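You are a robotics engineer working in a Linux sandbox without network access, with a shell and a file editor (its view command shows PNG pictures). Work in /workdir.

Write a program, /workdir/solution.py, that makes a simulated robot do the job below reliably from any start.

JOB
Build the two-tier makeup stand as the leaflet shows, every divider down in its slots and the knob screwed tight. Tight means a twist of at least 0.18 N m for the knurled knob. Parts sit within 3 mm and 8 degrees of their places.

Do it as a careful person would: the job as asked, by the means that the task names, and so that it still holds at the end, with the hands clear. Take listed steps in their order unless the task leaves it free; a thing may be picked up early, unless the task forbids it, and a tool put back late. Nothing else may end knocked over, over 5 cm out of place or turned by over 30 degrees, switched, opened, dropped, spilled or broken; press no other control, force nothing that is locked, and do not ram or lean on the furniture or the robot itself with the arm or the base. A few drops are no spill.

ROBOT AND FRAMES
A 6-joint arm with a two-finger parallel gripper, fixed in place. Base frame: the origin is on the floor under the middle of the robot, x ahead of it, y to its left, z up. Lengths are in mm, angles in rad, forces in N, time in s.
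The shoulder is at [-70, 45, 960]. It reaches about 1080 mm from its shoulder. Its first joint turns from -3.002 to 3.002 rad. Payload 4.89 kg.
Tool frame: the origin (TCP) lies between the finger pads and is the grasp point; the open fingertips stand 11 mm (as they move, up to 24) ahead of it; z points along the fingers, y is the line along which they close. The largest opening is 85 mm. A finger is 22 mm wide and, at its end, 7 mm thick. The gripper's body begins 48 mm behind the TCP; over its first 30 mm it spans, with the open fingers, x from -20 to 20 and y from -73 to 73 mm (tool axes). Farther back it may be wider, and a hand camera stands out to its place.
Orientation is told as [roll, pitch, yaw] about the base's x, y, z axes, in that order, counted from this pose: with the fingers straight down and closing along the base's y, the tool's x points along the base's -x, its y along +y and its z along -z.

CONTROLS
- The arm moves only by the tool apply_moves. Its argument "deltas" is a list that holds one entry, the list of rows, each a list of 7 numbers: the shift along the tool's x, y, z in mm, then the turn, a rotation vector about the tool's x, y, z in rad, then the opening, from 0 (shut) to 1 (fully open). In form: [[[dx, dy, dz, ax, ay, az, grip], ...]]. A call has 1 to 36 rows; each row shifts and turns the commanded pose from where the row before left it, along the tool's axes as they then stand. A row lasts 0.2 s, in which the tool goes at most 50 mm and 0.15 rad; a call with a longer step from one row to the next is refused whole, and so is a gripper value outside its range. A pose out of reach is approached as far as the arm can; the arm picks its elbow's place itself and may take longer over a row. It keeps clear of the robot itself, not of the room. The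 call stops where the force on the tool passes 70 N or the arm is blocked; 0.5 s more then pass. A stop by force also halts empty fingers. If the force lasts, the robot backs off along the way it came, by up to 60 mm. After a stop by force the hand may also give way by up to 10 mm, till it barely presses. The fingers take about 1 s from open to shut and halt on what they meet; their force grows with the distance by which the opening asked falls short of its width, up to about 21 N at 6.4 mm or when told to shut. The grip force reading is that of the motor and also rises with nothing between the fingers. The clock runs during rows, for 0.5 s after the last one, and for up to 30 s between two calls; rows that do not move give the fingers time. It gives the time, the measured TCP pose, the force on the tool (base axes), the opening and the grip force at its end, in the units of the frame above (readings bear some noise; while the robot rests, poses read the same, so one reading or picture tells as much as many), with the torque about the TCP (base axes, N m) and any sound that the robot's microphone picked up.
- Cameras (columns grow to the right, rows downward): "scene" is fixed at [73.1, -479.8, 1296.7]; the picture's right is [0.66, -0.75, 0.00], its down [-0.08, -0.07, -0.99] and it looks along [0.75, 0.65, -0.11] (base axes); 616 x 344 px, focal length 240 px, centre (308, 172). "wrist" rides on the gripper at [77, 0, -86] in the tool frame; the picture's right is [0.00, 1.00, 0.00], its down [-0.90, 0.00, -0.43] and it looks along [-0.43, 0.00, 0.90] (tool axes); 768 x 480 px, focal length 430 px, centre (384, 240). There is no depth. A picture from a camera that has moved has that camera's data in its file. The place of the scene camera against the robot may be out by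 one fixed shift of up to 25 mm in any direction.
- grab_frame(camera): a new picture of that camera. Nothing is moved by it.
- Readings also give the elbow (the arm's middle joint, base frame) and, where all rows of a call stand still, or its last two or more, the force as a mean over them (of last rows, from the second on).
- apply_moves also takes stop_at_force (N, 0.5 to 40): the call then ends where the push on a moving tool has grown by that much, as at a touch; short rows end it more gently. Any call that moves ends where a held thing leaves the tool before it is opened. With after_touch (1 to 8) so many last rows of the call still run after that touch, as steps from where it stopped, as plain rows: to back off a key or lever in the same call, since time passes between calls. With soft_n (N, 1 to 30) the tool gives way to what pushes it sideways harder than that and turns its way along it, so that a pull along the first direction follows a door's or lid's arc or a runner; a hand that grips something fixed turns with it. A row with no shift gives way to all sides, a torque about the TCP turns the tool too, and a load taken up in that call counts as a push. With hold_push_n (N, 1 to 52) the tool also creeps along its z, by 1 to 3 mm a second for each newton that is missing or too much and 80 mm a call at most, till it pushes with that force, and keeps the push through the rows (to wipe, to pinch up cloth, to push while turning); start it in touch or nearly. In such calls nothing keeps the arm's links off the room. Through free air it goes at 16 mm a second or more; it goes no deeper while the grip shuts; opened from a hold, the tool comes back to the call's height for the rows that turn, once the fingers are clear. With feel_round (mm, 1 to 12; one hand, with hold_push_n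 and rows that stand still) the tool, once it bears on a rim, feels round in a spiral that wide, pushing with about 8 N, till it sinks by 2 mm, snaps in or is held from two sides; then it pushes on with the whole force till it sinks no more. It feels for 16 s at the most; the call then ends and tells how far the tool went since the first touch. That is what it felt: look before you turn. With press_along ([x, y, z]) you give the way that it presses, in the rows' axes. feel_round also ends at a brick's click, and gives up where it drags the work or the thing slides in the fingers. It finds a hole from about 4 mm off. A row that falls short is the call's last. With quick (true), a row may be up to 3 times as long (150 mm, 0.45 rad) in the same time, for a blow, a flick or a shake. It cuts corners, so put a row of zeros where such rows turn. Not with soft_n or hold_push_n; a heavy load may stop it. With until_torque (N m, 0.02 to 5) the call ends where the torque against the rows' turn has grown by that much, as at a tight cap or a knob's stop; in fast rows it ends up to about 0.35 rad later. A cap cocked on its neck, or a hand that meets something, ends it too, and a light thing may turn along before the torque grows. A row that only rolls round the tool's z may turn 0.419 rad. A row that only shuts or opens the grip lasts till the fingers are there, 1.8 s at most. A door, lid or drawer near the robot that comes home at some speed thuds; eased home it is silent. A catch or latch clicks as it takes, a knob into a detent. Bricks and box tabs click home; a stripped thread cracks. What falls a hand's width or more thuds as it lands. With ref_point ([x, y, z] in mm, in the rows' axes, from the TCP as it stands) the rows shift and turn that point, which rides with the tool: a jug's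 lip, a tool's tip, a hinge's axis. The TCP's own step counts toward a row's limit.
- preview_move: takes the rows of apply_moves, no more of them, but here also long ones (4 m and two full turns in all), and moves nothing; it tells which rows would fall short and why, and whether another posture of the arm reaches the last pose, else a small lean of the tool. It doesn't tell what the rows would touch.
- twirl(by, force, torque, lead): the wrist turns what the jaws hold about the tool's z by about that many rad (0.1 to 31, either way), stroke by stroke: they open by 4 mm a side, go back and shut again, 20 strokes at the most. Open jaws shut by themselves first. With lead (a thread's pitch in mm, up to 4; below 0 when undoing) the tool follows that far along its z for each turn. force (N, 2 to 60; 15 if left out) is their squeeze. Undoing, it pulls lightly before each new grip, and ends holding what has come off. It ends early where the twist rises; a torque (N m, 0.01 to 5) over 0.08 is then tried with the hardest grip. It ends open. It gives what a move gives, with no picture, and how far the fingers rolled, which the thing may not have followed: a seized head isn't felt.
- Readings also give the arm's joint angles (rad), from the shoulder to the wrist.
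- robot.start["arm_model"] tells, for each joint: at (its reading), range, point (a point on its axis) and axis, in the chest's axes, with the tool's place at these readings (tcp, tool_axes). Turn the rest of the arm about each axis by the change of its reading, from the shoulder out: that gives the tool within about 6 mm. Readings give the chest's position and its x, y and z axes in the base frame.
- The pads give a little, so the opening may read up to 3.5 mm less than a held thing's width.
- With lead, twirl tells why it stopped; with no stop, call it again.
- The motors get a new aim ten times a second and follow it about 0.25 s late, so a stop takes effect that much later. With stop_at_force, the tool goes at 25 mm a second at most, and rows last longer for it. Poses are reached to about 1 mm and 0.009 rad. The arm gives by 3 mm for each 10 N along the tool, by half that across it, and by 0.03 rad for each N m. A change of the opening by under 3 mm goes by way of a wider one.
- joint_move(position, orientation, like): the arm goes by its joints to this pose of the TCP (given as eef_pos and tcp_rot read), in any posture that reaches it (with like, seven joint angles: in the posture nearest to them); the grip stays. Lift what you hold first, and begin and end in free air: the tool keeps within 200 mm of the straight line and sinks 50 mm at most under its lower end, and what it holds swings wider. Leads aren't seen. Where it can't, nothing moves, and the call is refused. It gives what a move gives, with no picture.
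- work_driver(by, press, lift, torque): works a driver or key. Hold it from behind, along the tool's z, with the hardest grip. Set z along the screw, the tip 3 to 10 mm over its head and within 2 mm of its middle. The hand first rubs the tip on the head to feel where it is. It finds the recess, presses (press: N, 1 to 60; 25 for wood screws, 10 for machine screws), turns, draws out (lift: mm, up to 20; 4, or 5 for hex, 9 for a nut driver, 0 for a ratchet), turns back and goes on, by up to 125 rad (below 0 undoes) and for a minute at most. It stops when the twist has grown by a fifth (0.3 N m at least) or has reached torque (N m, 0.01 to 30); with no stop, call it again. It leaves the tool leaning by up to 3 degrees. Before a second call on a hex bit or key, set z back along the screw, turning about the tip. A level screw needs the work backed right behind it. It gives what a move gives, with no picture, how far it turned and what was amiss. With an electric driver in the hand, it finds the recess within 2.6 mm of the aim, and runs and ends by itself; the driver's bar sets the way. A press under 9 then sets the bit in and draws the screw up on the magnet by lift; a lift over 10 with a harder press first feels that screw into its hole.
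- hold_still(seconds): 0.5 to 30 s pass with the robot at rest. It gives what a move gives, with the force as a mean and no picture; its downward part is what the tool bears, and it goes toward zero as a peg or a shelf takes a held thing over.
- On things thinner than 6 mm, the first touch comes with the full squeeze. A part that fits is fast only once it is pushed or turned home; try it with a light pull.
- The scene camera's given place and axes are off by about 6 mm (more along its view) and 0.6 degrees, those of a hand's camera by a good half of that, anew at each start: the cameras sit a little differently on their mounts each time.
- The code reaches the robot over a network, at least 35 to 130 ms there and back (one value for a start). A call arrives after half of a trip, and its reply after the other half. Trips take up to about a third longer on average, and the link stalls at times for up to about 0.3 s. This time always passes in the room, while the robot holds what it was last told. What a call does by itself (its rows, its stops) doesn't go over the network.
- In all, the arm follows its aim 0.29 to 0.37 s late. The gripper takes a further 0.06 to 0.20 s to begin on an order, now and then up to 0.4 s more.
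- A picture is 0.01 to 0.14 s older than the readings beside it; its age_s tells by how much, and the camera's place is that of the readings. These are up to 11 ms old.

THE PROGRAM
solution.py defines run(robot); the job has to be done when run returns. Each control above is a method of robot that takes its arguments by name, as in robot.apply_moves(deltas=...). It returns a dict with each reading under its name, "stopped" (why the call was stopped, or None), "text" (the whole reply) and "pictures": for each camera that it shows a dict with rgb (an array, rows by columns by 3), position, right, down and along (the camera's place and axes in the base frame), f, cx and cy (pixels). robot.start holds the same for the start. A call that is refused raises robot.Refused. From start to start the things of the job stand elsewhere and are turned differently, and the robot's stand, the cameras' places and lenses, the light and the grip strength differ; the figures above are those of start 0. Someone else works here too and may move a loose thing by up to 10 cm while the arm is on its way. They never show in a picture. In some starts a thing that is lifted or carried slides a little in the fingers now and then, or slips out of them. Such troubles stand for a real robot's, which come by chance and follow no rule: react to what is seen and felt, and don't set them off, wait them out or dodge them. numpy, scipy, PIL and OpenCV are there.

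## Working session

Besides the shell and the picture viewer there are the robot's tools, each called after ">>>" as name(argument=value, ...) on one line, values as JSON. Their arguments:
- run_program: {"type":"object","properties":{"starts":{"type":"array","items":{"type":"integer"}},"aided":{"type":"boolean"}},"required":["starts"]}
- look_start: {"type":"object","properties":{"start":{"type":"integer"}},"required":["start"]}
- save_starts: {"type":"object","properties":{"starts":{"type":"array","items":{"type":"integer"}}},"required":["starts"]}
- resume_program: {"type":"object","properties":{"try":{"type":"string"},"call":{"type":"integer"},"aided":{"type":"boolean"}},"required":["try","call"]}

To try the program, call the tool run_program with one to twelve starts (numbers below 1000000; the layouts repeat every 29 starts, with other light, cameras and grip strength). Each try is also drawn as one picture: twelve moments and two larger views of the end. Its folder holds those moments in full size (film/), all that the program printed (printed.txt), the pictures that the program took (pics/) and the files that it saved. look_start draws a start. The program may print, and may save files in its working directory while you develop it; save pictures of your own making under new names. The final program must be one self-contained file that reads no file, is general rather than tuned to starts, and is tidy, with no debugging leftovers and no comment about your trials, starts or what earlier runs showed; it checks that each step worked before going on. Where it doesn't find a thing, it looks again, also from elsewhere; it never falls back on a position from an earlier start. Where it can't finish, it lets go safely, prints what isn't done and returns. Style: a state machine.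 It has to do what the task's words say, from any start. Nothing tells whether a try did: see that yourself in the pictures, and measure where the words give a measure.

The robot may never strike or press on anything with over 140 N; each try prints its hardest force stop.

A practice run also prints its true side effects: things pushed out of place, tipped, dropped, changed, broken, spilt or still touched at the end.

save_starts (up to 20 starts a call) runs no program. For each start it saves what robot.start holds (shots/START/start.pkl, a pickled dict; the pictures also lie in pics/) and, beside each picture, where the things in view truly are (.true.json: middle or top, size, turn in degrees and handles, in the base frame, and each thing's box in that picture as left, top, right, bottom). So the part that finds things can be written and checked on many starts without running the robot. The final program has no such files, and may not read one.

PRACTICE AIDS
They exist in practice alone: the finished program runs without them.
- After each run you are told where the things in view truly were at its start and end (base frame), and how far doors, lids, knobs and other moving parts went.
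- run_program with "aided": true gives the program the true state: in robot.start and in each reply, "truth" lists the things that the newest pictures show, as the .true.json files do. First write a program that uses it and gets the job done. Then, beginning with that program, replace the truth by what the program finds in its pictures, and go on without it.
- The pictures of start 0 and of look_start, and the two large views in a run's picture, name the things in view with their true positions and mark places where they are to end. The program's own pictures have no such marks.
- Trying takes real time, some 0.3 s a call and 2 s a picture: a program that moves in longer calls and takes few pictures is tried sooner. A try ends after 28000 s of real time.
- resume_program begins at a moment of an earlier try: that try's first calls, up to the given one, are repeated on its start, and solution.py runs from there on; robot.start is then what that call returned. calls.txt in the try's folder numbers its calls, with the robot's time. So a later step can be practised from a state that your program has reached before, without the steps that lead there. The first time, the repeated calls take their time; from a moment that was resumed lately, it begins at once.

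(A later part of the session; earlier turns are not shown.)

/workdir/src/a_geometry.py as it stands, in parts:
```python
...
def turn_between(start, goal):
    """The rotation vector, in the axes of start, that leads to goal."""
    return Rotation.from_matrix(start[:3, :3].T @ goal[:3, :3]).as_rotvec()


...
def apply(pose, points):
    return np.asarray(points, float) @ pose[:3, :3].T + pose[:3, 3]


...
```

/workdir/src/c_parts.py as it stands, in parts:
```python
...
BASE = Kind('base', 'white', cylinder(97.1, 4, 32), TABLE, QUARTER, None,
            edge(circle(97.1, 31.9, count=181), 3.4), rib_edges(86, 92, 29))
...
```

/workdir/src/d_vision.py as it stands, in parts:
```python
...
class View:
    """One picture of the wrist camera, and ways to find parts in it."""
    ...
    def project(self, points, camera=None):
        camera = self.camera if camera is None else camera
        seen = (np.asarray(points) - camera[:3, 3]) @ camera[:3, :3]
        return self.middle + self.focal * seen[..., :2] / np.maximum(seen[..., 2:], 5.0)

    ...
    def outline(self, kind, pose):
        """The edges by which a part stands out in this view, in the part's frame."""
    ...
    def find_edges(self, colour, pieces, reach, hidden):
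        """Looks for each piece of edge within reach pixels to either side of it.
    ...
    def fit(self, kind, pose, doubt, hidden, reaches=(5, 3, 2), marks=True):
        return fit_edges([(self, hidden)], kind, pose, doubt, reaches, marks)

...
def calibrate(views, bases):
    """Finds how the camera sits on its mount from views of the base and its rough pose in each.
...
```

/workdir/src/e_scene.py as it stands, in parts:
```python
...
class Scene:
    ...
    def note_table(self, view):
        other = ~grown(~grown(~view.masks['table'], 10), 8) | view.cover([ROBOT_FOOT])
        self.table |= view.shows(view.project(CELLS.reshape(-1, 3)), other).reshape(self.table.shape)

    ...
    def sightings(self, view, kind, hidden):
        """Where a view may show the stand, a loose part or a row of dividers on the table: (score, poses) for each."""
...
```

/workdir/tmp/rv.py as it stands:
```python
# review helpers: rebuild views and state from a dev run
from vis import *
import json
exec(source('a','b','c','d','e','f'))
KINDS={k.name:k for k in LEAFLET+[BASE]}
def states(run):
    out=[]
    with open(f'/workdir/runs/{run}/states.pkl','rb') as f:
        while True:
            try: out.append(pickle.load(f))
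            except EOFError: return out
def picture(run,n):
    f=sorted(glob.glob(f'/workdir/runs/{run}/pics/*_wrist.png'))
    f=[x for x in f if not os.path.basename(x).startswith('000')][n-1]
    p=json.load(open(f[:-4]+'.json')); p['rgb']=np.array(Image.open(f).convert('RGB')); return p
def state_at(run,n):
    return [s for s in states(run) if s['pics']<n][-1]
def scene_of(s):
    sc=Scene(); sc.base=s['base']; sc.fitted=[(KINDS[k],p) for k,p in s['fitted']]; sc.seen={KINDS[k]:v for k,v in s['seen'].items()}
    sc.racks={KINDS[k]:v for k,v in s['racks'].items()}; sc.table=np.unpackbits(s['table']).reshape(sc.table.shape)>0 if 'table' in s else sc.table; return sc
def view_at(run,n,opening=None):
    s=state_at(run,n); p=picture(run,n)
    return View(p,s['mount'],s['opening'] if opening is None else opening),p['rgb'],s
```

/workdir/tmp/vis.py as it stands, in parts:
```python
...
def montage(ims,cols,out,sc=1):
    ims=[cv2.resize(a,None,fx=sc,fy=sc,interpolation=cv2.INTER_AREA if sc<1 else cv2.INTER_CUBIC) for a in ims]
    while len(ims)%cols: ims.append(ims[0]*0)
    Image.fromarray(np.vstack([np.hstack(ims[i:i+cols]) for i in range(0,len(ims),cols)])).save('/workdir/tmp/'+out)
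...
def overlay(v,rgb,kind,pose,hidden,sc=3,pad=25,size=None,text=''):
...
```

>>> run_program(starts=[47,43,34,36,38,40,42,44,46,48], aided=true)

```text
start 47: the program ran to its end; ended at 659 s after 360 calls; force stops 0; side effects: none; picture: runs/024_start47/film.png
truly, at the start (base frame, mm): stand base middle [468.0, 462.0, 811.0], turned 45.0 degrees; tall hub middle [569.0, 666.0, 771.0], turned 140.0 degrees; short hub middle [839.0, 295.0, 755.0], turned -178.0 degrees; upper tier middle [631.0, 313.0, 749.0], turned -54.0 degrees; tall divider middle [317.0, 806.0, 776.0], turned 52.0 degrees; tall divider middle [346.0, 784.0, 776.0], turned 52.0 degrees; tall divider middle [374.0, 762.0, 776.0], turned 52.0 degrees; tall divider middle [403.0, 740.0, 776.0], turned 52.0 degrees; short divider middle [768.0, 475.0, 766.0], turned 27.0 degrees; short divider middle [785.0, 443.0, 766.0], turned 27.0 degrees; short divider middle [801.0, 411.0, 766.0], turned 27.0 degrees; short divider middle [818.0, 379.0, 766.0], turned 27.0 degrees; top disc middle [516.0, 716.0, 744.0], turned -133.0 degrees; knurled knob middle [330.0, 580.0, 752.0], turned -114.0 degrees
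truly, at the end (base frame, mm): stand base middle [468.0, 462.0, 811.0], turned 45.0 degrees; short hub middle [520.0, 455.0, 835.0], turned 141.0 degrees; upper tier middle [468.0, 462.0, 828.0], turned -45.0 degrees; tall divider middle [504.0, 425.0, 786.0], turned -46.0 degrees; tall divider middle [506.0, 499.0, 786.0], turned -136.0 degrees; short divider middle [768.0, 475.0, 766.0], turned 27.0 degrees; short divider middle [801.0, 411.0, 766.0], turned 27.0 degrees; top disc middle [517.0, 718.0, 744.0], turned -132.0 degrees; knurled knob middle [330.0, 580.0, 752.0], turned -114.0 degrees; divider holder middle [793.0, 427.0, 749.0], turned -63.0 degrees; leaflet middle [702.0, 822.0, 873.0], turned -35.0 degrees; divider holder middle [360.0, 773.0, 749.0], turned -38.0 degrees
Stopped: the hand can't get at the short hub. Not fitted: 1 x short hub, 4 x short divider, 1 x top disc, 1 x knob. The knob is not tight.

start 43: the program ran to its end; ended at 1215 s after 669 calls; force stops 0; side effects: none; picture: runs/024_start43/film.png
truly, at the start (base frame, mm): stand base middle [507.0, 667.0, 811.0], turned -61.0 degrees; tall hub middle [139.0, 900.0, 771.0], turned 132.0 degrees; short hub middle [273.0, 676.0, 755.0], turned -175.0 degrees; upper tier middle [581.0, 421.0, 749.0], turned -37.0 degrees; tall divider middle [338.0, 928.0, 776.0], turned 11.0 degrees; tall divider middle [345.0, 892.0, 776.0], turned 11.0 degrees; tall divider middle [352.0, 857.0, 776.0], turned 11.0 degrees; tall divider middle [359.0, 822.0, 776.0], turned 11.0 degrees; short divider middle [695.0, 588.0, 766.0], turned 80.0 degrees; short divider middle [731.0, 582.0, 766.0], turned 80.0 degrees; short divider middle [766.0, 576.0, 766.0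], turned 80.0 degrees; short divider middle [802.0, 569.0, 766.0], turned 80.0 degrees; top disc middle [147.0, 750.0, 744.0], turned 49.0 degrees; knurled knob middle [26.0, 801.0, 752.0], turned 140.0 degrees
truly, at the end (base frame, mm): stand base middle [507.0, 667.0, 811.0], turned -61.0 degrees; short hub middle [507.0, 667.0, 849.0], turned -151.0 degrees; upper tier middle [507.0, 667.0, 827.0], turned -61.0 degrees; tall divider middle [532.0, 622.0, 786.0], turned -61.0 degrees; tall divider middle [462.0, 642.0, 786.0], turned -150.0 degrees; tall divider middle [482.0, 713.0, 786.0], turned -60.0 degrees; tall divider middle [552.0, 693.0, 786.0], turned 29.0 degrees; short divider middle [543.0, 687.0, 842.0], turned 29.0 degrees; short divider middle [487.0, 703.0, 842.0], turned 119.0 degrees; short divider middle [472.0, 647.0, 842.0], turned -151.0 degrees; short divider middle [528.0, 631.0, 842.0], turned -61.0 degrees; top disc middle [507.0, 667.0, 868.0], turned 52.0 degrees; knurled knob middle [463.0, 695.0, 834.0], turned -156.0 degrees; leaflet middle [592.0, 939.0, 873.0], turned -45.0 degrees; divider holder middle [348.0, 875.0, 749.0], turned -79.0 degrees; divider holder middle [748.0, 579.0, 749.0], turned -10.0 degrees
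Stopped: the hand can't get at the knob. Not fitted: 1 x knob. The knob is not tight.

start 34: the program ran to its end; ended at 2537 s after 1254 calls; force stops 0; side effects: ms short holder tipped; picture: runs/024_start34/film.png
truly, at the start (base frame, mm): stand base middle [590.0, 565.0, 811.0], turned -46.0 degrees; tall hub middle [548.0, 822.0, 771.0], turned 13.0 degrees; short hub middle [575.0, 373.0, 755.0], turned 165.0 degrees; upper tier middle [768.0, 270.0, 749.0], turned -47.0 degrees; tall divider middle [378.0, 808.0, 776.0], turned 52.0 degrees; tall divider middle [406.0, 786.0, 776.0], turned 52.0 degrees; tall divider middle [435.0, 764.0, 776.0], turned 52.0 degrees; tall divider middle [463.0, 742.0, 776.0], turned 52.0 degrees; short divider middle [729.0, 501.0, 766.0], turned 55.0 degrees; short divider middle [759.0, 481.0, 766.0], turned 55.0 degrees; short divider middle [788.0, 460.0, 766.0], turned 55.0 degrees; short divider middle [818.0, 439.0, 766.0], turned 55.0 degrees; top disc middle [209.0, 733.0, 744.0], turned -148.0 degrees; knurled knob middle [475.0, 486.0, 752.0], turned 118.0 degrees
truly, at the end (base frame, mm): stand base middle [590.0, 566.0, 811.0], turned -46.0 degrees; short hub middle [590.0, 566.0, 849.0], turned -135.0 degrees; upper tier middle [590.0, 565.0, 827.0], turned -46.0 degrees; tall divider middle [626.0, 529.0, 786.0], turned -47.0 degrees; tall divider middle [554.0, 530.0, 786.0], turned 44.0 degrees; tall divider middle [555.0, 603.0, 786.0], turned -46.0 degrees; short divider middle [619.0, 537.0, 842.0], turned 134.0 degrees; short divider middle [621.0, 595.0, 842.0], turned -136.0 degrees; short divider middle [561.0, 596.0, 842.0], turned 134.0 degrees; short divider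 middle [561.0, 537.0, 842.0], turned 44.0 degrees; top disc middle [590.0, 565.0, 868.0], turned 180.0 degrees; knurled knob middle [590.0, 566.0, 885.0], turned -141.0 degrees; divider holder middle [765.0, 458.0, 762.0], turned -47.0 degrees; leaflet middle [833.0, 653.0, 873.0], turned -50.0 degrees; divider holder middle [421.0, 775.0, 749.0], turned -38.0 degrees
The stand is built and its knob is tight.

start 36: the program ran to its end; ended at 1132 s after 607 calls; force stops 0; side effects: none; picture: runs/024_start36/film.png
truly, at the start (base frame, mm): stand base middle [446.0, 585.0, 811.0], turned -43.0 degrees; tall hub middle [252.0, 717.0, 771.0], turned -85.0 degrees; short hub middle [537.0, 434.0, 755.0], turned 140.0 degrees; upper tier middle [636.0, 309.0, 749.0], turned 26.0 degrees; tall divider middle [254.0, 866.0, 776.0], turned 38.0 degrees; tall divider middle [276.0, 838.0, 776.0], turned 38.0 degrees; tall divider middle [298.0, 809.0, 776.0], turned 38.0 degrees; tall divider middle [320.0, 781.0, 776.0], turned 38.0 degrees; short divider middle [713.0, 544.0, 766.0], turned 32.0 degrees; short divider middle [732.0, 513.0, 766.0], turned 32.0 degrees; short divider middle [751.0, 483.0, 766.0], turned 32.0 degrees; short divider middle [770.0, 452.0, 766.0], turned 32.0 degrees; top disc middle [372.0, 906.0, 744.0], turned -150.0 degrees; knurled knob middle [281.0, 556.0, 752.0], turned 145.0 degrees
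truly, at the end (base frame, mm): stand base middle [446.0, 585.0, 811.0], turned -43.0 degrees; short hub middle [446.0, 585.0, 849.0], turned 137.0 degrees; upper tier middle [446.0, 584.0, 827.0], turned 137.0 degrees; tall divider middle [481.0, 623.0, 786.0], turned 48.0 degrees; tall divider middle [484.0, 550.0, 786.0], turned -43.0 degrees; short divider middle [409.0, 608.0, 832.0], turned 12.0 degrees; short divider middle [473.0, 614.0, 842.0], turned 47.0 degrees; short divider middle [475.0, 557.0, 842.0], turned -43.0 degrees; top disc middle [372.0, 906.0, 744.0], turned -150.0 degrees; knurled knob middle [281.0, 556.0, 752.0], turned 145.0 degrees; leaflet middle [667.0, 820.0, 873.0], turned -45.0 degrees; divider holder middle [288.0, 824.0, 749.0], turned -52.0 degrees; divider holder middle [742.0, 497.0, 749.0], turned -58.0 degrees
Stopped: the hand can't get at the short divider. Not fitted: 2 x short divider, 1 x top disc, 1 x knob. The knob is not tight.

start 38: the program ran to its end; ended at 275 s after 156 calls; force stops 0; side effects: none; picture: runs/024_start38/film.png
truly, at the start (base frame, mm): stand base middle [648.0, 616.0, 811.0], turned 78.0 degrees; tall hub middle [470.0, 540.0, 771.0], turned -76.0 degrees; short hub middle [747.0, 337.0, 755.0], turned -49.0 degrees; upper tier middle [821.0, 197.0, 749.0], turned 88.0 degrees; tall divider middle [381.0, 822.0, 776.0], turned 31.0 degrees; tall divider middle [399.0, 791.0, 776.0], turned 31.0 degrees; tall divider middle [418.0, 760.0, 776.0], turned 31.0 degrees; tall divider middle [437.0, 729.0, 776.0], turned 31.0 degrees; short divider middle [790.0, 449.0, 766.0], turned 59.0 degrees; short divider middle [821.0, 431.0, 766.0], turned 59.0 degrees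; short divider middle [852.0, 413.0, 766.0], turned 59.0 degrees; short divider middle [883.0, 394.0, 766.0], turned 59.0 degrees; top disc middle [270.0, 732.0, 744.0], turned -74.0 degrees; knurled knob middle [492.0, 899.0, 752.0], turned 134.0 degrees
truly, at the end (base frame, mm): stand base middle [648.0, 616.0, 811.0], turned 78.0 degrees; tall hub middle [648.0, 616.0, 787.0], turned -101.0 degrees; short hub middle [747.0, 337.0, 755.0], turned -49.0 degrees; upper tier middle [821.0, 197.0, 749.0], turned 88.0 degrees; tall divider middle [383.0, 823.0, 776.0], turned 31.0 degrees; tall divider middle [402.0, 793.0, 776.0], turned 31.0 degrees; tall divider middle [446.0, 750.0, 760.0], turned 31.0 degrees; tall divider middle [699.0, 606.0, 786.0], turned -12.0 degrees; short divider middle [790.0, 449.0, 766.0], turned 59.0 degrees; short divider middle [821.0, 431.0, 766.0], turned 59.0 degrees; short divider middle [852.0, 413.0, 766.0], turned 59.0 degrees; short divider middle [883.0, 394.0, 766.0], turned 59.0 degrees; top disc middle [270.0, 732.0, 744.0], turned -74.0 degrees; knurled knob middle [492.0, 899.0, 752.0], turned 134.0 degrees; divider holder middle [409.0, 776.0, 749.0], turned -59.0 degrees; leaflet middle [888.0, 781.0, 873.0], turned -55.0 degrees
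Stopped: the hand can't get at the tall divider. Not fitted: 3 x tall divider, 1 x upper tier, 1 x short hub, 4 x short divider, 1 x top disc, 1 x knob. The knob is not tight.

start 40: the program ran to its end; ended at 1615 s after 802 calls; force stops 0; side effects: none; picture: runs/024_start40/film.png
truly, at the start (base frame, mm): stand base middle [444.0, 559.0, 811.0], turned 49.0 degrees; tall hub middle [293.0, 757.0, 771.0], turned 115.0 degrees; short hub middle [246.0, 690.0, 755.0], turned -133.0 degrees; upper tier middle [647.0, 331.0, 749.0], turned -43.0 degrees; tall divider middle [132.0, 862.0, 776.0], turned 69.0 degrees; tall divider middle [166.0, 850.0, 776.0], turned 69.0 degrees; tall divider middle [200.0, 837.0, 776.0], turned 69.0 degrees; tall divider middle [233.0, 824.0, 776.0], turned 69.0 degrees; top disc middle [406.0, 732.0, 744.0], turned -129.0 degrees
truly, at the end (base frame, mm): stand base middle [444.0, 559.0, 811.0], turned 49.0 degrees; tall hub middle [444.0, 559.0, 787.0], turned 49.0 degrees; short hub middle [445.0, 559.0, 849.0], turned 139.0 degrees; upper tier middle [445.0, 559.0, 827.0], turned -41.0 degrees; tall divider middle [409.0, 520.0, 786.0], turned 49.0 degrees; tall divider middle [406.0, 593.0, 786.0], turned -41.0 degrees; tall divider middle [483.0, 525.0, 786.0], turned -41.0 degrees; short divider middle [476.0, 533.0, 842.0], turned -40.0 degrees; short divider middle [471.0, 590.0, 842.0], turned 50.0 degrees; short divider middle [414.0, 586.0, 842.0], turned -40.0 degrees; short divider middle [419.0, 528.0, 842.0], turned 49.0 degrees; top disc middle [444.0, 559.0, 868.0], turned -124.0 degrees; knurled knob middle [444.0, 559.0, 885.0], turned 13.0 degrees; divider holder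 middle [720.0, 546.0, 749.0], turned -40.0 degrees; leaflet middle [648.0, 892.0, 873.0], turned -43.0 degrees
The stand is built and its knob is tight.

start 42: the program ran to its end; ended at 1039 s after 615 calls; force stops 0; side effects: ms knob on the floor; picture: runs/024_start42/film.png
truly, at the start (base frame, mm): stand base middle [504.0, 552.0, 811.0], turned 124.0 degrees; tall hub middle [369.0, 388.0, 771.0], turned 47.0 degrees; short hub middle [334.0, 479.0, 755.0], turned -39.0 degrees; upper tier middle [660.0, 246.0, 749.0], turned -18.0 degrees; tall divider middle [210.0, 647.0, 776.0], turned 71.0 degrees; tall divider middle [244.0, 635.0, 776.0], turned 71.0 degrees; tall divider middle [278.0, 624.0, 776.0], turned 71.0 degrees; tall divider middle [312.0, 612.0, 776.0], turned 71.0 degrees; short divider middle [703.0, 426.0, 766.0], turned 43.0 degrees; short divider middle [727.0, 400.0, 766.0], turned 43.0 degrees; short divider middle [752.0, 373.0, 766.0], turned 43.0 degrees; short divider middle [777.0, 347.0, 766.0], turned 43.0 degrees; top disc middle [385.0, 719.0, 744.0], turned -8.0 degrees; knurled knob middle [165.0, 726.0, 752.0], turned 8.0 degrees; divider holder middle [740.0, 386.0, 749.0], turned -47.0 degrees
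truly, at the end (base frame, mm): stand base middle [504.0, 552.0, 811.0], turned 124.0 degrees; upper tier middle [504.0, 552.0, 827.0], turned 34.0 degrees; tall divider middle [476.0, 595.0, 786.0], turned 124.0 degrees; short divider middle [539.0, 576.0, 842.0], turned 34.0 degrees; short divider middle [527.0, 518.0, 842.0], turned 124.0 degrees; top disc middle [504.0, 551.0, 868.0], turned -18.0 degrees; divider holder middle [261.0, 630.0, 749.0], turned -19.0 degrees
Stopped: no knob is to be seen. Not fitted: 1 x knob. The knob is not tight.

start 44: the program ran to its end; ended at 339 s after 155 calls; force stops 0; side effects: none; picture: runs/024_start44/film.png
truly, at the start (base frame, mm): stand base middle [539.0, 605.0, 811.0], turned -50.0 degrees; tall hub middle [363.0, 558.0, 771.0], turned -31.0 degrees; short hub middle [531.0, 366.0, 755.0], turned 154.0 degrees; upper tier middle [672.0, 315.0, 749.0], turned -63.0 degrees; tall divider middle [265.0, 838.0, 776.0], turned 73.0 degrees; tall divider middle [299.0, 827.0, 776.0], turned 73.0 degrees; tall divider middle [334.0, 817.0, 776.0], turned 73.0 degrees; tall divider middle [368.0, 807.0, 776.0], turned 73.0 degrees; short divider middle [781.0, 561.0, 766.0], turned 36.0 degrees; short divider middle [802.0, 532.0, 766.0], turned 36.0 degrees; short divider middle [823.0, 503.0, 766.0], turned 36.0 degrees; short divider middle [845.0, 474.0, 766.0], turned 36.0 degrees; top disc middle [170.0, 878.0, 744.0], turned -94.0 degrees; knurled knob middle [457.0, 865.0, 752.0], turned 149.0 degrees
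truly, at the end (base frame, mm): stand base middle [539.0, 605.0, 811.0], turned -50.0 degrees; tall hub middle [363.0, 558.0, 771.0], turned -31.0 degrees; short hub middle [531.0, 366.0, 755.0], turned 154.0 degrees; upper tier middle [672.0, 315.0, 749.0], turned -63.0 degrees; tall divider middle [265.0, 838.0, 776.0], turned 73.0 degrees; tall divider middle [299.0, 827.0, 776.0], turned 73.0 degrees; tall divider middle [334.0, 817.0, 776.0], turned 73.0 degrees; tall divider middle [368.0, 807.0, 776.0], turned 73.0 degrees; short divider middle [781.0, 561.0, 766.0], turned 36.0 degrees; short divider middle [802.0, 532.0, 766.0], turned 36.0 degrees; short divider middle [823.0, 503.0, 766.0], turned 36.0 degrees; short divider middle [845.0, 474.0, 766.0], turned 36.0 degrees; top disc middle [170.0, 878.0, 744.0], turned -94.0 degrees; knurled knob middle [457.0, 865.0, 752.0], turned 149.0 degrees; divider holder middle [813.0, 517.0, 749.0], turned -54.0 degrees; leaflet middle [739.0, 859.0, 873.0], turned -53.0 degrees
Stopped: the step "calibrate_camera" keeps failing. Not fitted: 1 x tall hub, 4 x tall divider, 1 x upper tier, 1 x short hub, 4 x short divider, 1 x top disc, 1 x knob. The knob is not tight.

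start 46: the program ran to its end; ended at 1149 s after 592 calls; force stops 0; side effects: none; picture: runs/024_start46/film.png
truly, at the start (base frame, mm): stand base middle [554.0, 612.0, 811.0], turned -94.0 degrees; tall hub middle [237.0, 598.0, 771.0], turned -63.0 degrees; short hub middle [587.0, 295.0, 755.0], turned 128.0 degrees; upper tier middle [682.0, 201.0, 749.0], turned 46.0 degrees; tall divider middle [226.0, 815.0, 776.0], turned 46.0 degrees; tall divider middle [252.0, 790.0, 776.0], turned 46.0 degrees; tall divider middle [278.0, 765.0, 776.0], turned 46.0 degrees; tall divider middle [304.0, 740.0, 776.0], turned 46.0 degrees; short divider middle [691.0, 467.0, 766.0], turned 49.0 degrees; short divider middle [718.0, 443.0, 766.0], turned 49.0 degrees; short divider middle [745.0, 420.0, 766.0], turned 49.0 degrees; short divider middle [773.0, 397.0, 766.0], turned 49.0 degrees; top disc middle [385.0, 502.0, 744.0], turned 62.0 degrees; knurled knob middle [88.0, 802.0, 752.0], turned 164.0 degrees
truly, at the end (base frame, mm): stand base middle [554.0, 612.0, 811.0], turned -94.0 degrees; short hub middle [554.0, 612.0, 849.0], turned 176.0 degrees; upper tier middle [554.0, 612.0, 827.0], turned -4.0 degrees; tall divider middle [551.0, 560.0, 786.0], turned 86.0 degrees; tall divider middle [502.0, 615.0, 786.0], turned -3.0 degrees; tall divider middle [557.0, 665.0, 786.0], turned 87.0 degrees; tall divider middle [606.0, 609.0, 786.0], turned -4.0 degrees; short divider middle [595.0, 610.0, 842.0], turned -4.0 degrees; short divider middle [557.0, 655.0, 842.0], turned 86.0 degrees; short divider middle [513.0, 615.0, 842.0], turned -3.0 degrees; short divider middle [551.0, 570.0, 842.0], turned 87.0 degrees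; top disc middle [554.0, 612.0, 868.0], turned 47.0 degrees; knurled knob middle [554.0, 612.0, 885.0], turned -110.0 degrees; divider holder middle [732.0, 432.0, 749.0], turned -41.0 degrees; leaflet middle [709.0, 866.0, 873.0], turned -46.0 degrees; divider holder middle [265.0, 777.0, 749.0], turned -45.0 degrees
The stand is built and its knob is tight.

start 48: the program ran to its end; ended at 937 s after 492 calls; force stops 0; side effects: none; picture: runs/024_start48/film.png
truly, at the start (base frame, mm): stand base middle [487.0, 643.0, 811.0], turned 30.0 degrees; tall hub middle [197.0, 660.0, 771.0], turned -102.0 degrees; short hub middle [315.0, 730.0, 755.0], turned 43.0 degrees; upper tier middle [653.0, 386.0, 749.0], turned 77.0 degrees; tall divider middle [219.0, 886.0, 776.0], turned 71.0 degrees; tall divider middle [253.0, 874.0, 776.0], turned 71.0 degrees; tall divider middle [287.0, 862.0, 776.0], turned 71.0 degrees; tall divider middle [321.0, 850.0, 776.0], turned 71.0 degrees; short divider middle [686.0, 586.0, 766.0], turned 42.0 degrees; short divider middle [710.0, 559.0, 766.0], turned 42.0 degrees; short divider middle [734.0, 533.0, 766.0], turned 42.0 degrees; short divider middle [758.0, 506.0, 766.0], turned 42.0 degrees; top disc middle [286.0, 569.0, 744.0], turned -38.0 degrees; knurled knob middle [167.0, 761.0, 752.0], turned 62.0 degrees
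truly, at the end (base frame, mm): stand base middle [487.0, 644.0, 811.0], turned 30.0 degrees; short hub middle [487.0, 644.0, 849.0], turned 30.0 degrees; upper tier middle [487.0, 644.0, 827.0], turned 120.0 degrees; tall divider middle [513.0, 599.0, 786.0], turned 120.0 degrees; tall divider middle [442.0, 618.0, 786.0], turned 30.0 degrees; tall divider middle [461.0, 688.0, 786.0], turned 121.0 degrees; short divider middle [523.0, 666.0, 842.0], turned 31.0 degrees; short divider middle [466.0, 679.0, 842.0], turned 121.0 degrees; short divider middle [451.0, 624.0, 842.0], turned 31.0 degrees; short divider middle [507.0, 608.0, 842.0], turned 121.0 degrees; top disc middle [487.0, 643.0, 868.0], turned -30.0 degrees; knurled knob middle [487.0, 644.0, 885.0], turned 147.0 degrees; divider holder middle [722.0, 546.0, 749.0], turned -48.0 degrees; leaflet middle [738.0, 839.0, 873.0], turned -45.0 degrees; divider holder middle [270.0, 868.0, 749.0], turned -19.0 degrees
The stand is built and its knob is tight.
```

```bash
cd /workdir && for d in runs/024_*; do echo "== $d"; grep -E "TEST|STRAY|plan |GAVE|FINISH|CRASH|WITHDRAW" $d/log.txt | sed 's/  */ /g; s/array//g; s/edges 3//; s/err(.*) STRAY//' | cut -c1-125 | sed "s/'mid.*//" | head -${N:-40}; done | head -150
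```

```text
== runs/024_start34
 117.1 TEST drop tall hub share 0.84 at 28 from the base
 132.8 p32  tall hub mid[528.7 690.0 759.0] up[0.00 1.00 0.00] low 740.0 
 132.8 plan ('width 62', ([ 1.84, -0. , 0. ]), ([0.79, 0. , 0. ]), 
 188.1 p40  tall hub mid[399.0 589.5 759.0] up[0.00 1.00 0.00] low 740.0 
 188.1 plan ('width 38', ([ 2.35, -0.75, 0. ]), ([0.79, 0.82, 0. ]), 
 227.5 p48  tall hub mid[424.6 549.8 771.0] up[0.00 0.00 1.00] low 740.0 
 514.2 TEST drop upper tier share 0.70 at 127 from the base
 530.5 p93  upper tier mid[703.9 383.6 749.0] up[-0.00 0.00 1.00] low 740.0 
 614.6 p111  short hub mid[537.0 413.9 755.0] up[-0.00 0.00 1.00] low 740.0 
 877.8 p166  short divider mid[809.7 489.7 764.3] up[-0.13 0.07 0.99] low 741.0 
 877.8 plan ('width 4', ([0.98, 0.12, 0.07]), ([ 0.39, 0.13, -0. ]), 
 934.9 p175  short divider mid[615.0 351.7 760.0] up[-0.00 -0.00 1.00] low 740.0 
 967.8 p182  short divider mid[777.7 508.0 765.2] up[-0.16 0.00 0.99] low 741.1 
 967.8 plan ('width 4', ([ 0.98, -0. , 0. ]), ([ 0.79, -0. , 0. ]), 
1024.8 p190  short divider mid[403.6 592.5 760.0] up[0.00 0.00 1.00] low 740.0 
1047.0 TEST drop short divider share 0.58 at 90 from the base
1061.9 p197  short divider mid[424.4 614.9 742.0] up[0.00 -1.00 0.00] low 740.0 
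1061.9 plan ('width 60', ([ 2.34, -0.87, 0. ]), ([0.79, 0.7 , 0. ]), 
1117.1 p207  short divider mid[399.2 592.4 760.0] up[0.00 0.00 1.00] low 740.0 
1276.5 p243  short divider mid[729.8 501.2 766.0] up[0.00 0.00 1.00] low 746.0 
1293.9 TEST drop short divider at the lift [-0.61 2.99 26.04]
1309.9 p250  short divider mid[751.2 494.0 761.6] up[-0.01 1.00 0.05] low 758.3 
1309.9 plan ('width 60', ([-0.48, -0. , -0.01]), ([ 0.39, -0. , -0. ]), 
1347.8 p257  short divider mid[677.5 477.4 752.4] up[0.29 0.96 0.04] low 741.1 
1347.8 plan ('width 60', ([ 2.81, 0.48, -0.33]), ([-0. , -1.03, -0. ]), 
1387.9 p264  short divider mid[671.9 460.9 742.0] up[0.00 -1.00 0.00] low 740.0 
1387.9 plan ('width 60', ([ 2.54, -0. , 0. ]), ([ 0.39, -0. , -0. ]), 
1425.4 p271  short divider mid[673.3 462.5 742.0] up[0.00 -1.00 0.00] low 740.0 
1425.4 plan ('width 60', ([ 2.54, -0. , 0. ]), ([ 0.39, -0. , 0. ]), 
1460.6 p278  short divider mid[605.5 372.0 742.0] up[-0.00 -1.00 0.00] low 740.0 
1460.6 plan ('width 60', ([-1.05, -0.87, -0. ]), ([ 0.39, 0.7 , -0. ]), 
1522.0 p288  short divider mid[615.2 353.5 760.0] up[-0.00 -0.00 1.00] low 740.0 STRAY
1726.5 p332  short divider mid[784.8 392.6 770.0] up[-1.00 -0.00 0.00] low 740.0 
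1726.5 plan ('width 4', ([0.97, 0.75, 0. ]), ([ 0.39, -0.82, 0. ]), 
1787.4 p342  short divider mid[615.0 349.8 760.0] up[0.00 0.00 1.00] low 740.0 
2096.0 p414  short divider mid[678.1 174.4 742.0] up[-0.00 -1.00 0.00] low 740.0 
2096.0 plan ('width 60', ([-0.65, -0.87, 0. ]), ([0.39, 0.7 , 0. ]), 
2153.1 p423  short divider mid[615.9 351.0 760.0] up[0.00 0.00 1.00] low 740.0 
2174.7 TEST drop short divider at the lift [-1.82 -4.05 12.68]
2192.7 p430  short divider mid[613.4 346.6 760.0] up[0.00 -0.00 1.00] low 740.0 
== runs/024_start36
 166.8 TEST drop tall divider share 0.81 at 66 from the base
 181.8 p37  tall divider mid[417.6 712.9 742.0] up[0.00 -1.00 0.00] low 740.0 
 181.8 plan ('width 82', ([-1.3, -0. , -0. ]), ([ 1.18, -0. , 0. ]), 
 223.9 p44  tall divider mid[331.1 773.6 760.6] up[0.00 1.00 0.01] low 758.2 
 223.9 plan ('width 82', ([ 1.14, 0.75, -0.01]), ([ 1.18, -0.81, 0. ]), 
 274.5 p52  tall divider mid[232.9 665.1 770.0] up[0.00 -0.00 1.00] low 740.0 
 308.6 #170 p57 WITHDRAW tall divider w3.8 under 816.5 F [ 0.33 -1.05 3.41]
 372.4 TEST drop tall divider share 0.99 at 54 from the base
 408.1 p75  tall divider mid[401.8 643.5 797.8] up[0.32 0.01 0.95] low 757.1 
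 408.1 plan ('width 4', ([-0.96, -0.12, -0.01]), ([1.18, 0.2 , 0. ]), 
 474.4 p85  tall divider mid[233.4 666.3 770.0] up[0.00 -0.00 1.00] low 740.0 
 600.6 TEST drop upper tier share 0.90 at 0 from the base
 635.4 p111  upper tier mid[589.6 535.9 749.0] up[-0.00 0.00 1.00] low 740.0 
 660.9 p116  upper tier mid[590.6 535.4 749.0] up[-0.00 0.00 1.00] low 740.0 
 686.8 p121  upper tier mid STRAY
 707.3 p124  upper tier mid STRAY
 727.5 p127  upper tier mid STRAY
 750.6 p131  upper tier mid STRAY
 770.9 p134  upper tier mid STRAY
 792.1 p137  upper tier mid STRAY
 812.6 p141  upper tier mid[591.0 521.0 766.6] up[-0.00 0.24 0.97] low 740.2 
 812.6 plan ('width 21', ([-0.56, -0.12, -0. ]), ([0.39, 0.11, 0. ]), 
 874.2 p151  upper tier mid[665.6 306.1 749.0] up[0.00 0.00 1.00] low 740.0 
1096.9 TEST drop short divider share 0.92 at 43 from the base
1129.3 p200  short divider mid[409.8 607.7 832.5] up[-0.17 -0.97 0.18] low 822.3 
1129.3 plan None
1131.8 GAVE UP the hand can't get at the short divider
== runs/024_start38
 77.6 TEST drop tall hub share 0.57 at 112 from the base
 93.1 p22  tall hub mid[476.4 526.0 771.0] up[-0.00 0.00 1.00] low 740.0 
 218.5 TEST drop tall divider at the lift [ 0.48 4.3 23.14]
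 234.1 p46  tall divider mid[435.8 735.9 760.9] up[0.00 1.00 0.01] low 758.6 
 234.1 plan ('width 82', ([ 2.12, 0.75, -0. ]), ([-0. , -0.81, -0. ]), 
 271.6 p54  tall divider mid[446.1 748.8 760.5] up[0.01 -1.00 0.03] low 757.3 
 271.6 plan None
 274.6 GAVE UP the hand can't get at the tall divider
== runs/024_start40
 112.9 TEST drop tall divider share 0.78 at 26 from the base
 129.2 p27  tall divider mid[484.4 593.6 784.0] up[0.63 0.77 0.00] low 756.4 
 129.2 plan ('width 60', ([ 0.87, -0.5 , 0. ]), ([ 0.39, -0.5 , -0. ]), 
 187.1 p36  tall divider mid[540.7 422.0 742.0] up[0.00 -1.00 0.00] low 740.0 
 187.1 plan ('width 82', ([-1.17, -0.87, 0. ]), ([ 0.79, 0.7 , -0. ]), 
 243.1 p44  tall divider mid[563.8 443.1 742.0] up[-0.00 1.00 0.00] low 740.0 
 243.1 plan ('width 60', ([-0.78, -0.75, -0. ]), ([0.39, 0.82, 0. ]), 
 300.4 p52  tall divider mid[543.8 423.3 781.0] up[-1.00 0.00 0.00] low 740.0 
 300.4 plan ('width 4', ([-1.18, -0.75, 0. ]), ([0.39, 0.82, 0. ]), 
 371.4 p61  tall divider mid[545.5 424.8 770.0] up[-0.00 0.00 1.00] low 740.0 
 446.3 TEST drop tall divider share 0.52 at 206 from the base
 461.0 p75  tall divider mid[319.5 770.0 742.0] up[0.00 1.00 0.00] low 740.0 
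 461.0 plan ('width 82', ([-0.46, -0.88, -0. ]), ([ 0.79, 0.7 , -0. ]), 
 517.5 p83  tall divider mid[543.9 422.2 770.0] up[-0.00 -0.00 1.00] low 740.0 
 596.8 TEST drop tall divider share 0.95 at 54 from the base
 632.2 p103  tall divider mid[238.0 750.6 742.0] up[-0.00 1.00 0.00] low 740.0 
 632.2 plan ('width 82', ([1.32, 0.62, 0. ]), ([-0.39, -0.95, -0. ]), 
 687.3 p112  tall divider mid[545.4 424.6 770.0] up[0.00 0.00 1.00] low 740.0 
 869.8 TEST drop short hub share 0.60 at 109 from the base
 885.3 p144  short hub mid[288.8 661.2 755.0] up[-0.00 0.00 1.00] low 740.0 
 949.5 TEST drop short divider at the lift [ 4.77 4.22 -15.08]
 965.2 p160  short divider mid[683.0 583.9 766.0] up[-0.00 -0.00 1.00] low 746.0 
1039.8 TEST drop short divider share 0.67 at 117 from the base
1054.8 p176  short divider mid[611.5 587.7 742.0] up[-0.00 -1.00 0.00] low 740.0 
1054.8 plan ('width 60', ([-0.81, -0.87, -0. ]), ([ 0.39, 0.7 , -0. ]), 
1111.3 p184  short divider mid[567.2 401.5 760.0] up[0.00 0.00 1.00] low 740.0 
1232.5 TEST drop short divider at the lift [-1.06 -0.63 5.31]
1248.2 p206  short divider mid[761.8 510.2 766.0] up[-0.00 -0.00 1.00] low 746.0 
1338.5 plan ('width 30', ([1.18, 0.25, 0. ]), ([0.39, 0.25, 0. ]), 
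1391.7 p231  knob mid[543.2 399.5 752.5] up[-0.00 0.00 1.00] low 740.0 
1614.8 #802 p239 FINISH w84.9 F [-0.4 0.1 0. ]
== runs/024_start42
 224.9 TEST drop tall divider at the lift [-5.98 4.23 15.68]
 241.1 p42  tall divider mid[269.7 631.0 760.9] up[-0.01 -1.00 0.02] low 758.0 
 241.1 plan ('width 82', ([2.78, 0.75, 0.01]), ([ 0.39, -0.84, 0. ]), 
 294.0 p50  tall divider mid[545.4 363.0 742.0] up[0.00 1.00 0.00] low 740.0 
 294.0 plan ('width 82', ([ 0.4 , -0.87, -0. ]), ([ 0.39, 0.7 , -0. ]), 
 350.4 p60  tall divider mid[519.1 350.6 770.0] up[-0.00 -0.00 1.00] low 740.0 
 579.1 TEST drop short divider share 0.47 at 182 from the base
 594.6 p104  short divider mid[702.3 425.4 766.0] up[-0.00 0.00 1.00] low 746.0 
 671.5 TEST drop short divider share 0.87 at 25 from the base
 687.9 p120  short divider mid[554.1 547.9 842.0] up[0.00 -0.00 1.00] low 822.0 
 687.9 plan ('width 4', ([ 1.77, -0. , -0. ]), ([ 0.39, -0. , -0. ]), 
 743.3 p129  short divider mid[544.4 351.0 760.0] up[-0.00 0.00 1.00] low 740.0 
 960.7 TEST drop knob share 0.81 at 76 from the base
1039.0 GAVE UP no knob is to be seen
== runs/024_start43
 340.7 p58  tall divider mid[337.9 925.1 776.3] up[-0.00 -0.12 0.99] low 746.3 
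 340.7 plan ('width 82', ([ 1.76, 0.37, -0. ]), ([0.79, 0.25, 0. ]), 
 397.3 p66  tall divider mid[346.6 586.8 742.0] up[-0.00 1.00 0.00] low 740.0 
 397.3 plan ('width 82', ([0.78, 0.62, 0. ]), ([-0.79, -0.95, 0. ]), 
 454.4 p76  tall divider mid[330.1 566.3 770.0] up[-0.00 -0.00 1.00] low 740.0 
 664.1 TEST drop short divider share 0.75 at 40 from the base
 681.1 p115  short divider mid[624.3 646.9 760.0] up[0.00 0.00 1.00] low 740.0 
 681.1 plan ('width 60', ([-3., -0., 0.]), ([ 0.79, 0. , -0. ]), 
 736.2 p123  short divider mid[472.6 471.7 760.0] up[0.00 -0.00 1.00] low 740.0 
 773.5 p130  short divider mid[487.4 505.7 742.0] up[0.00 -1.00 0.00] low 740.0 
 773.5 plan ('width 60', ([-2.16, -0.87, -0. ]), ([0.79, 0.7 , 0. ]), 
 836.6 p140  short divider mid[471.8 471.2 760.0] up[-0.00 -0.00 1.00] low 740.0 
 873.2 p147  short divider mid[454.0 455.7 742.0] up[0.00 -1.00 0.00] low 740.0 
 873.2 plan ('width 60', ([0.78, 0.62, 0. ]), ([-0. , -0.95, 0. ]), 
 926.1 p155  short divider mid[473.2 471.6 760.0] up[-0.00 0.00 1.00] low 740.0 
1103.1 TEST drop top disc share 0.68 at 126 from the base
1117.9 p185  top disc mid[324.8 731.5 744.5] up[-0.00 0.00 1.00] low 740.0 
1174.4 TEST drop knob share 0.98 at 0 from the base
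1208.8 p205  knob mid[462.5 694.6 834.5] up[-0.00 0.00 1.00] low 822.0 
1208.8 plan None
1215.3 GAVE UP the hand can't get at the knob
== runs/024_start44
 339.3 GAVE UP the step "calibrate_camera" keeps failing
== runs/024_start46
```

```bash
cd /workdir && grep -E "mount|CALIB|fit base|SURVEY" runs/024_start44/log.txt | head -24 | cut -c1-170
```

```text
   0.0 #0 p0 SURVEY tall hub w85.0  F [ 0.7  0.  -0.2]
  18.6 #10 p5 CALIBRATE_CAMERA tall hub w85.0  F [0.6 0.1 0.7]
  24.2       p6 fit base [535.7 607.6 742.2 y0.0] share 0.98 d [ 0.87 -2.35  2.17] 0.0 err(-3.3 2.5 0.0 y-40.0 t0)
  27.8       p7 fit base [534.7 607.1 739.3 y0.0] share 0.98 d [-0.42 -0.06 -0.71] 0.0 err(-4.2 2.0 0.0 y-40.0 t0)
  32.6       p8 fit base [542.0 609.2 740.8 y-0.0] share 0.98 d [-0.01 -0.95  0.85] -0.0 err(3.0 4.2 0.0 y-40.0 t0)
  36.8       p9 fit base [542.5 603.3 740.2 y0.0] share 1.00 d [-0.1   0.74  0.2 ] 0.0 err(3.5 -1.7 0.0 y-40.0 t0)
  40.5       p10 fit base [542.8 602.6 739.2 y0.0] share 0.97 d [ 0.22  2.68 -0.75] 0.0 err(3.8 -2.3 0.0 y-40.0 t0)
  45.8       p11 fit base [541.2 609.5 740.0 y-0.0] share 0.95 d [ 0.08  0.25 -0.04] -0.0 err(2.1 4.4 0.0 y-40.0 t0)
  45.8    mount [-1.23 -3.19 -2.11] [ 2.57  1.61 -2.3 ] share 0.47
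  45.8       p11 fit base [539.1 605.6 740.0 y0.0] share 0.94 d [0.01 0.08 0.  ] 0.0 err(0.1 0.6 0.0 y-40.0 t0)
  45.8       p11 fit base [539.1 605.7 740.0 y39.6] share 0.88 d [0.02 0.04 0.  ] 0.1 err(0.1 0.7 0.0 y-0.4 t0)
  45.8 #22 p11 CALIBRATE_CAMERA tall hub w85.0  F [-0.2 -0.2  0.4]
  50.5       p12 fit base [535.4 607.8 742.1 y0.0] share 0.98 d [ 0.75 -2.1   2.11] 0.0 err(-3.6 2.8 0.0 y-40.0 t0)
  54.1       p13 fit base [534.8 606.9 739.8 y0.0] share 0.98 d [ 0.43  0.06 -0.24] 0.0 err(-4.1 1.8 0.0 y-40.0 t0)
  58.9       p14 fit base [542.3 609.7 740.9 y-0.0] share 0.98 d [ 0.3  -0.99  0.88] -0.0 err(3.2 4.6 0.0 y-40.0 t0)
  63.1       p15 fit base [542.7 603.4 740.2 y0.0] share 1.00 d [0.16 1.15 0.17] 0.0 err(3.6 -1.5 0.0 y-40.0 t0)
  66.7       p16 fit base [542.6 602.7 739.1 y0.0] share 0.96 d [ 0.43  0.41 -0.87] 0.0 err(3.5 -2.2 0.0 y-40.0 t0)
  71.9       p17 fit base [541.3 609.4 739.9 y-0.0] share 0.92 d [-0.23  0.26 -0.12] -0.0 err(2.2 4.3 0.0 y-40.0 t0)
  71.9    mount [-1.05 -2.87 -2.02] [ 3.6   1.14 -3.4 ] share 0.47
  71.9       p17 fit base [539.2 605.6 740.0 y0.0] share 0.93 d [0.13 0.08 0.  ] 0.0 err(0.2 0.6 0.0 y-40.0 t0)
  71.9       p17 fit base [539.2 605.6 740.0 y39.6] share 0.86 d [0.01 0.01 0.  ] 0.0 err(0.2 0.6 0.0 y-0.4 t0)
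  71.9 #34 p17 CALIBRATE_CAMERA tall hub w85.0  F [ 0.1  0.9 -0.3]
  76.6       p18 fit base [535.7 607.7 741.7 y0.0] share 0.98 d [ 0.36 -1.48  1.74] 0.0 err(-3.3 2.7 0.0 y-40.0 t0)
  80.2       p19 fit base [534.7 607.0 739.6 y0.0] share 0.98 d [ 0.13  0.13 -0.42] 0.0 err(-4.2 1.9 0.0 y-40.0 t0)
```

```bash
cd /workdir/tmp && cat > t36.py <<'E'
from rv import *
run=sys.argv[1]; first_pic=int(sys.argv[2])
views=[];bases=[];rgbs=[]
s=state_at(run,first_pic); place=s['seen']['base'][1][0]
sc=scene_of(s)
for n in range(first_pic,first_pic+6):
    p=picture(run,n); v=View(p,np.eye(4),85.0); sc.note_table(v)
    rough=max(sc.sightings(v,BASE,v.fingers),key=first)[1][0]
    bases.append(v.fit(BASE,rough,(8,8,8,0.02,0.02,0),v.fingers,(12,6,3),marks=False)[0]); views.append(v); rgbs.append(p['rgb'])
mount,base,share=calibrate(views,bases); print(share,mount[:3,3],1000*turn_between(np.eye(4),mount),p['f'])
ims=[]
for v,rgb in zip(views,rgbs):
    pieces=v.outline(BASE,base)
    pix,normal,vis,found=v.find_edges('white',apply(base,pieces),2,v.fingers)
    miss=((v.project(apply(base,pieces.mean(1)))-pix)*normal).sum(1)
    print(vis.sum(),found.sum(),np.round(miss[found][::6],1))
    ims.append(overlay(v,rgb,BASE,base,v.fingers))
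montage(ims,3,'m.png',0.9)
E
python3 t36.py 024_start44 6
```

```text
0.4742268041237113 [-1.23 -3.19 -2.11] [ 2.57  1.61 -2.3 ] 430.1
97 95 [-0.8 -0.9 -0.9 -1.1 -1.3 -1.4 -1.4 -1.3 -1.1 -0.9 -0.3 -0.3 -0.2 -0.1 -0.1 -0.5]
179 175 [ 0.3  0.3  0.2  0.5  0.7  0.3  0.1  0.   0.1 -0.1 -0.1  0.1  0.2  0.1  0.2  0.3  0.2  0.   0.3  0.3  0.3  0.1  0.1 -0.1 -0.2 -0.3 -0.3 -0.5 -0.4  0.1]
98 96 [-0.1 -0.   0.1  0.  -0.  -0.1 -0.1 -0.1  0.  -0.1 -0.1 -0.2 -0.3 -0.5 -0.6 -0.1]
102 102 [ 0.1  0.1 -0.  -0.   0.  -0.5 -0.1 -0.1  0.2  0.3  0.2  0.2  0.2  0.2  0.1  0.2  0.1]
179 176 [-0.   0.3  0.6  0.5  0.9  1.   0.5  0.6  1.   0.5 -0.2 -1.1 -0.3  0.4  0.4  0.4  0.4  0.3 -0.1 -0.2 -0.1 -0.3 -0.1 -0.   0.   0.1 -0.3  0.1  0.   0.2]
157 155 [-0.3 -0.5 -0.4 -0.2 -0.6 -0.6 -0.4 -0.5 -0.3 -0.3 -0.3 -0.3 -0.1 -0.1 -0.  -0.1 -0.3 -1.9 -0.1  0.1  0.1 -0.1  0.  -0.2 -0.2 -0.3]
```

```bash
cd /workdir && grep -h " mount " runs/0{18,19,2}*/log.txt | awk '{print $NF}' | sort | uniq -c | tr '\n' ' '
```

```text
      1 0.40       1 0.44       1 0.45       1 0.46       2 0.47       2 0.48       1 0.50       2 0.51       1 0.52       1 0.65       1 0.71       1 0.78       1 0.83       2 0.87       7 0.88      15 0.89       6 0.90       6 0.91       8 0.92       3 0.93       2 0.94       1 0.95       2 0.96 
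```

View /workdir/tmp/m.png

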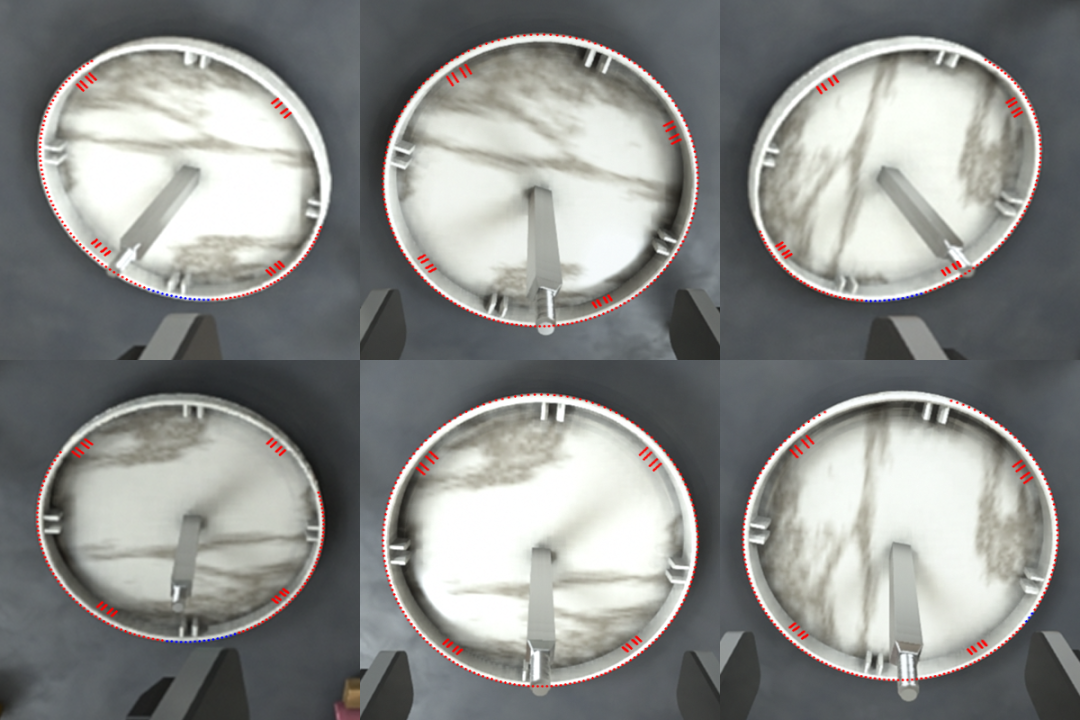

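```bash
cd /workdir && grep " mount " runs/0{18,19,2}*/log.txt | awk '$NF<0.86' | grep -v start44 | cut -c1-130; cat runs/024_start44/pics/0{12,14,16,18,20,22}_wrist.json | tr -d ' \n' | cut -c1-900; ls runs/024_start44/pics | head -30 | tr '\n' ' '
```

```text
runs/019_start24/log.txt:  40.7    mount [-0.63  0.54  2.24] [ 3.02 -3.52 -2.8 ] share 0.71
runs/023_start41/log.txt:  46.2    mount [-1.99 -0.68  1.97] [-0.11 -1.98 -6.8 ] share 0.83
runs/023_start43/log.txt:  64.9    mount [ 1.57 -0.14 -8.92] [-2.65 -2.39 -4.24] share 0.78
runs/024_start43/log.txt:  65.8    mount [ 1.57 -0.06 -8.91] [-2.45 -2.58 -4.83] share 0.52
{"position":[563.8,184.3,1210.9],"right":[-0.3451,0.9386,-0.0041],"down":[0.9055,0.3341,0.2615],"along":[0.2468,0.0866,-0.9652],"f":430.1,"cx":384.0,"cy":240.0,"age_s":0.033}{"position":[563.3,333.7,1195.6],"right":[-0.7874,0.6164,-0.0014],"down":[0.5552,0.71,0.4332],"along":[0.2681,0.3403,-0.9013],"f":430.1,"cx":384.0,"cy":240.0,"age_s":0.04}{"position":[429.5,780.3,1234.7],"right":[0.6143,0.7306,0.298],"down":[0.6146,-0.6799,0.4],"along":[0.4949,-0.0626,-0.8667],"f":430.1,"cx":384.0,"cy":240.0,"age_s":0.026}
000_scene.json 000_scene.png 000_wrist.json 000_wrist.png 002_wrist.json 002_wrist.png 005_wrist.json 005_wrist.png 007_wrist.json 007_wrist.png 010_wrist.json 010_wrist.png 012_wrist.json 012_wrist.png 015_wrist.json 015_wrist.png 017_wrist.json 017_wrist.png 020_wrist.json 020_wrist.png 022_wrist.json 022_wrist.png 025_wrist.json 025_wrist.png 028_wrist.json 028_wrist.png 030_wrist.json 030_wrist.png 033_wrist.json 033_wrist.png cat: runs/024_start44/pics/014_wrist.json: No such file or directory
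cat: runs/024_start44/pics/016_wrist.json: No such file or directory
cat: runs/024_start44/pics/018_wrist.json: No such file or directory
```

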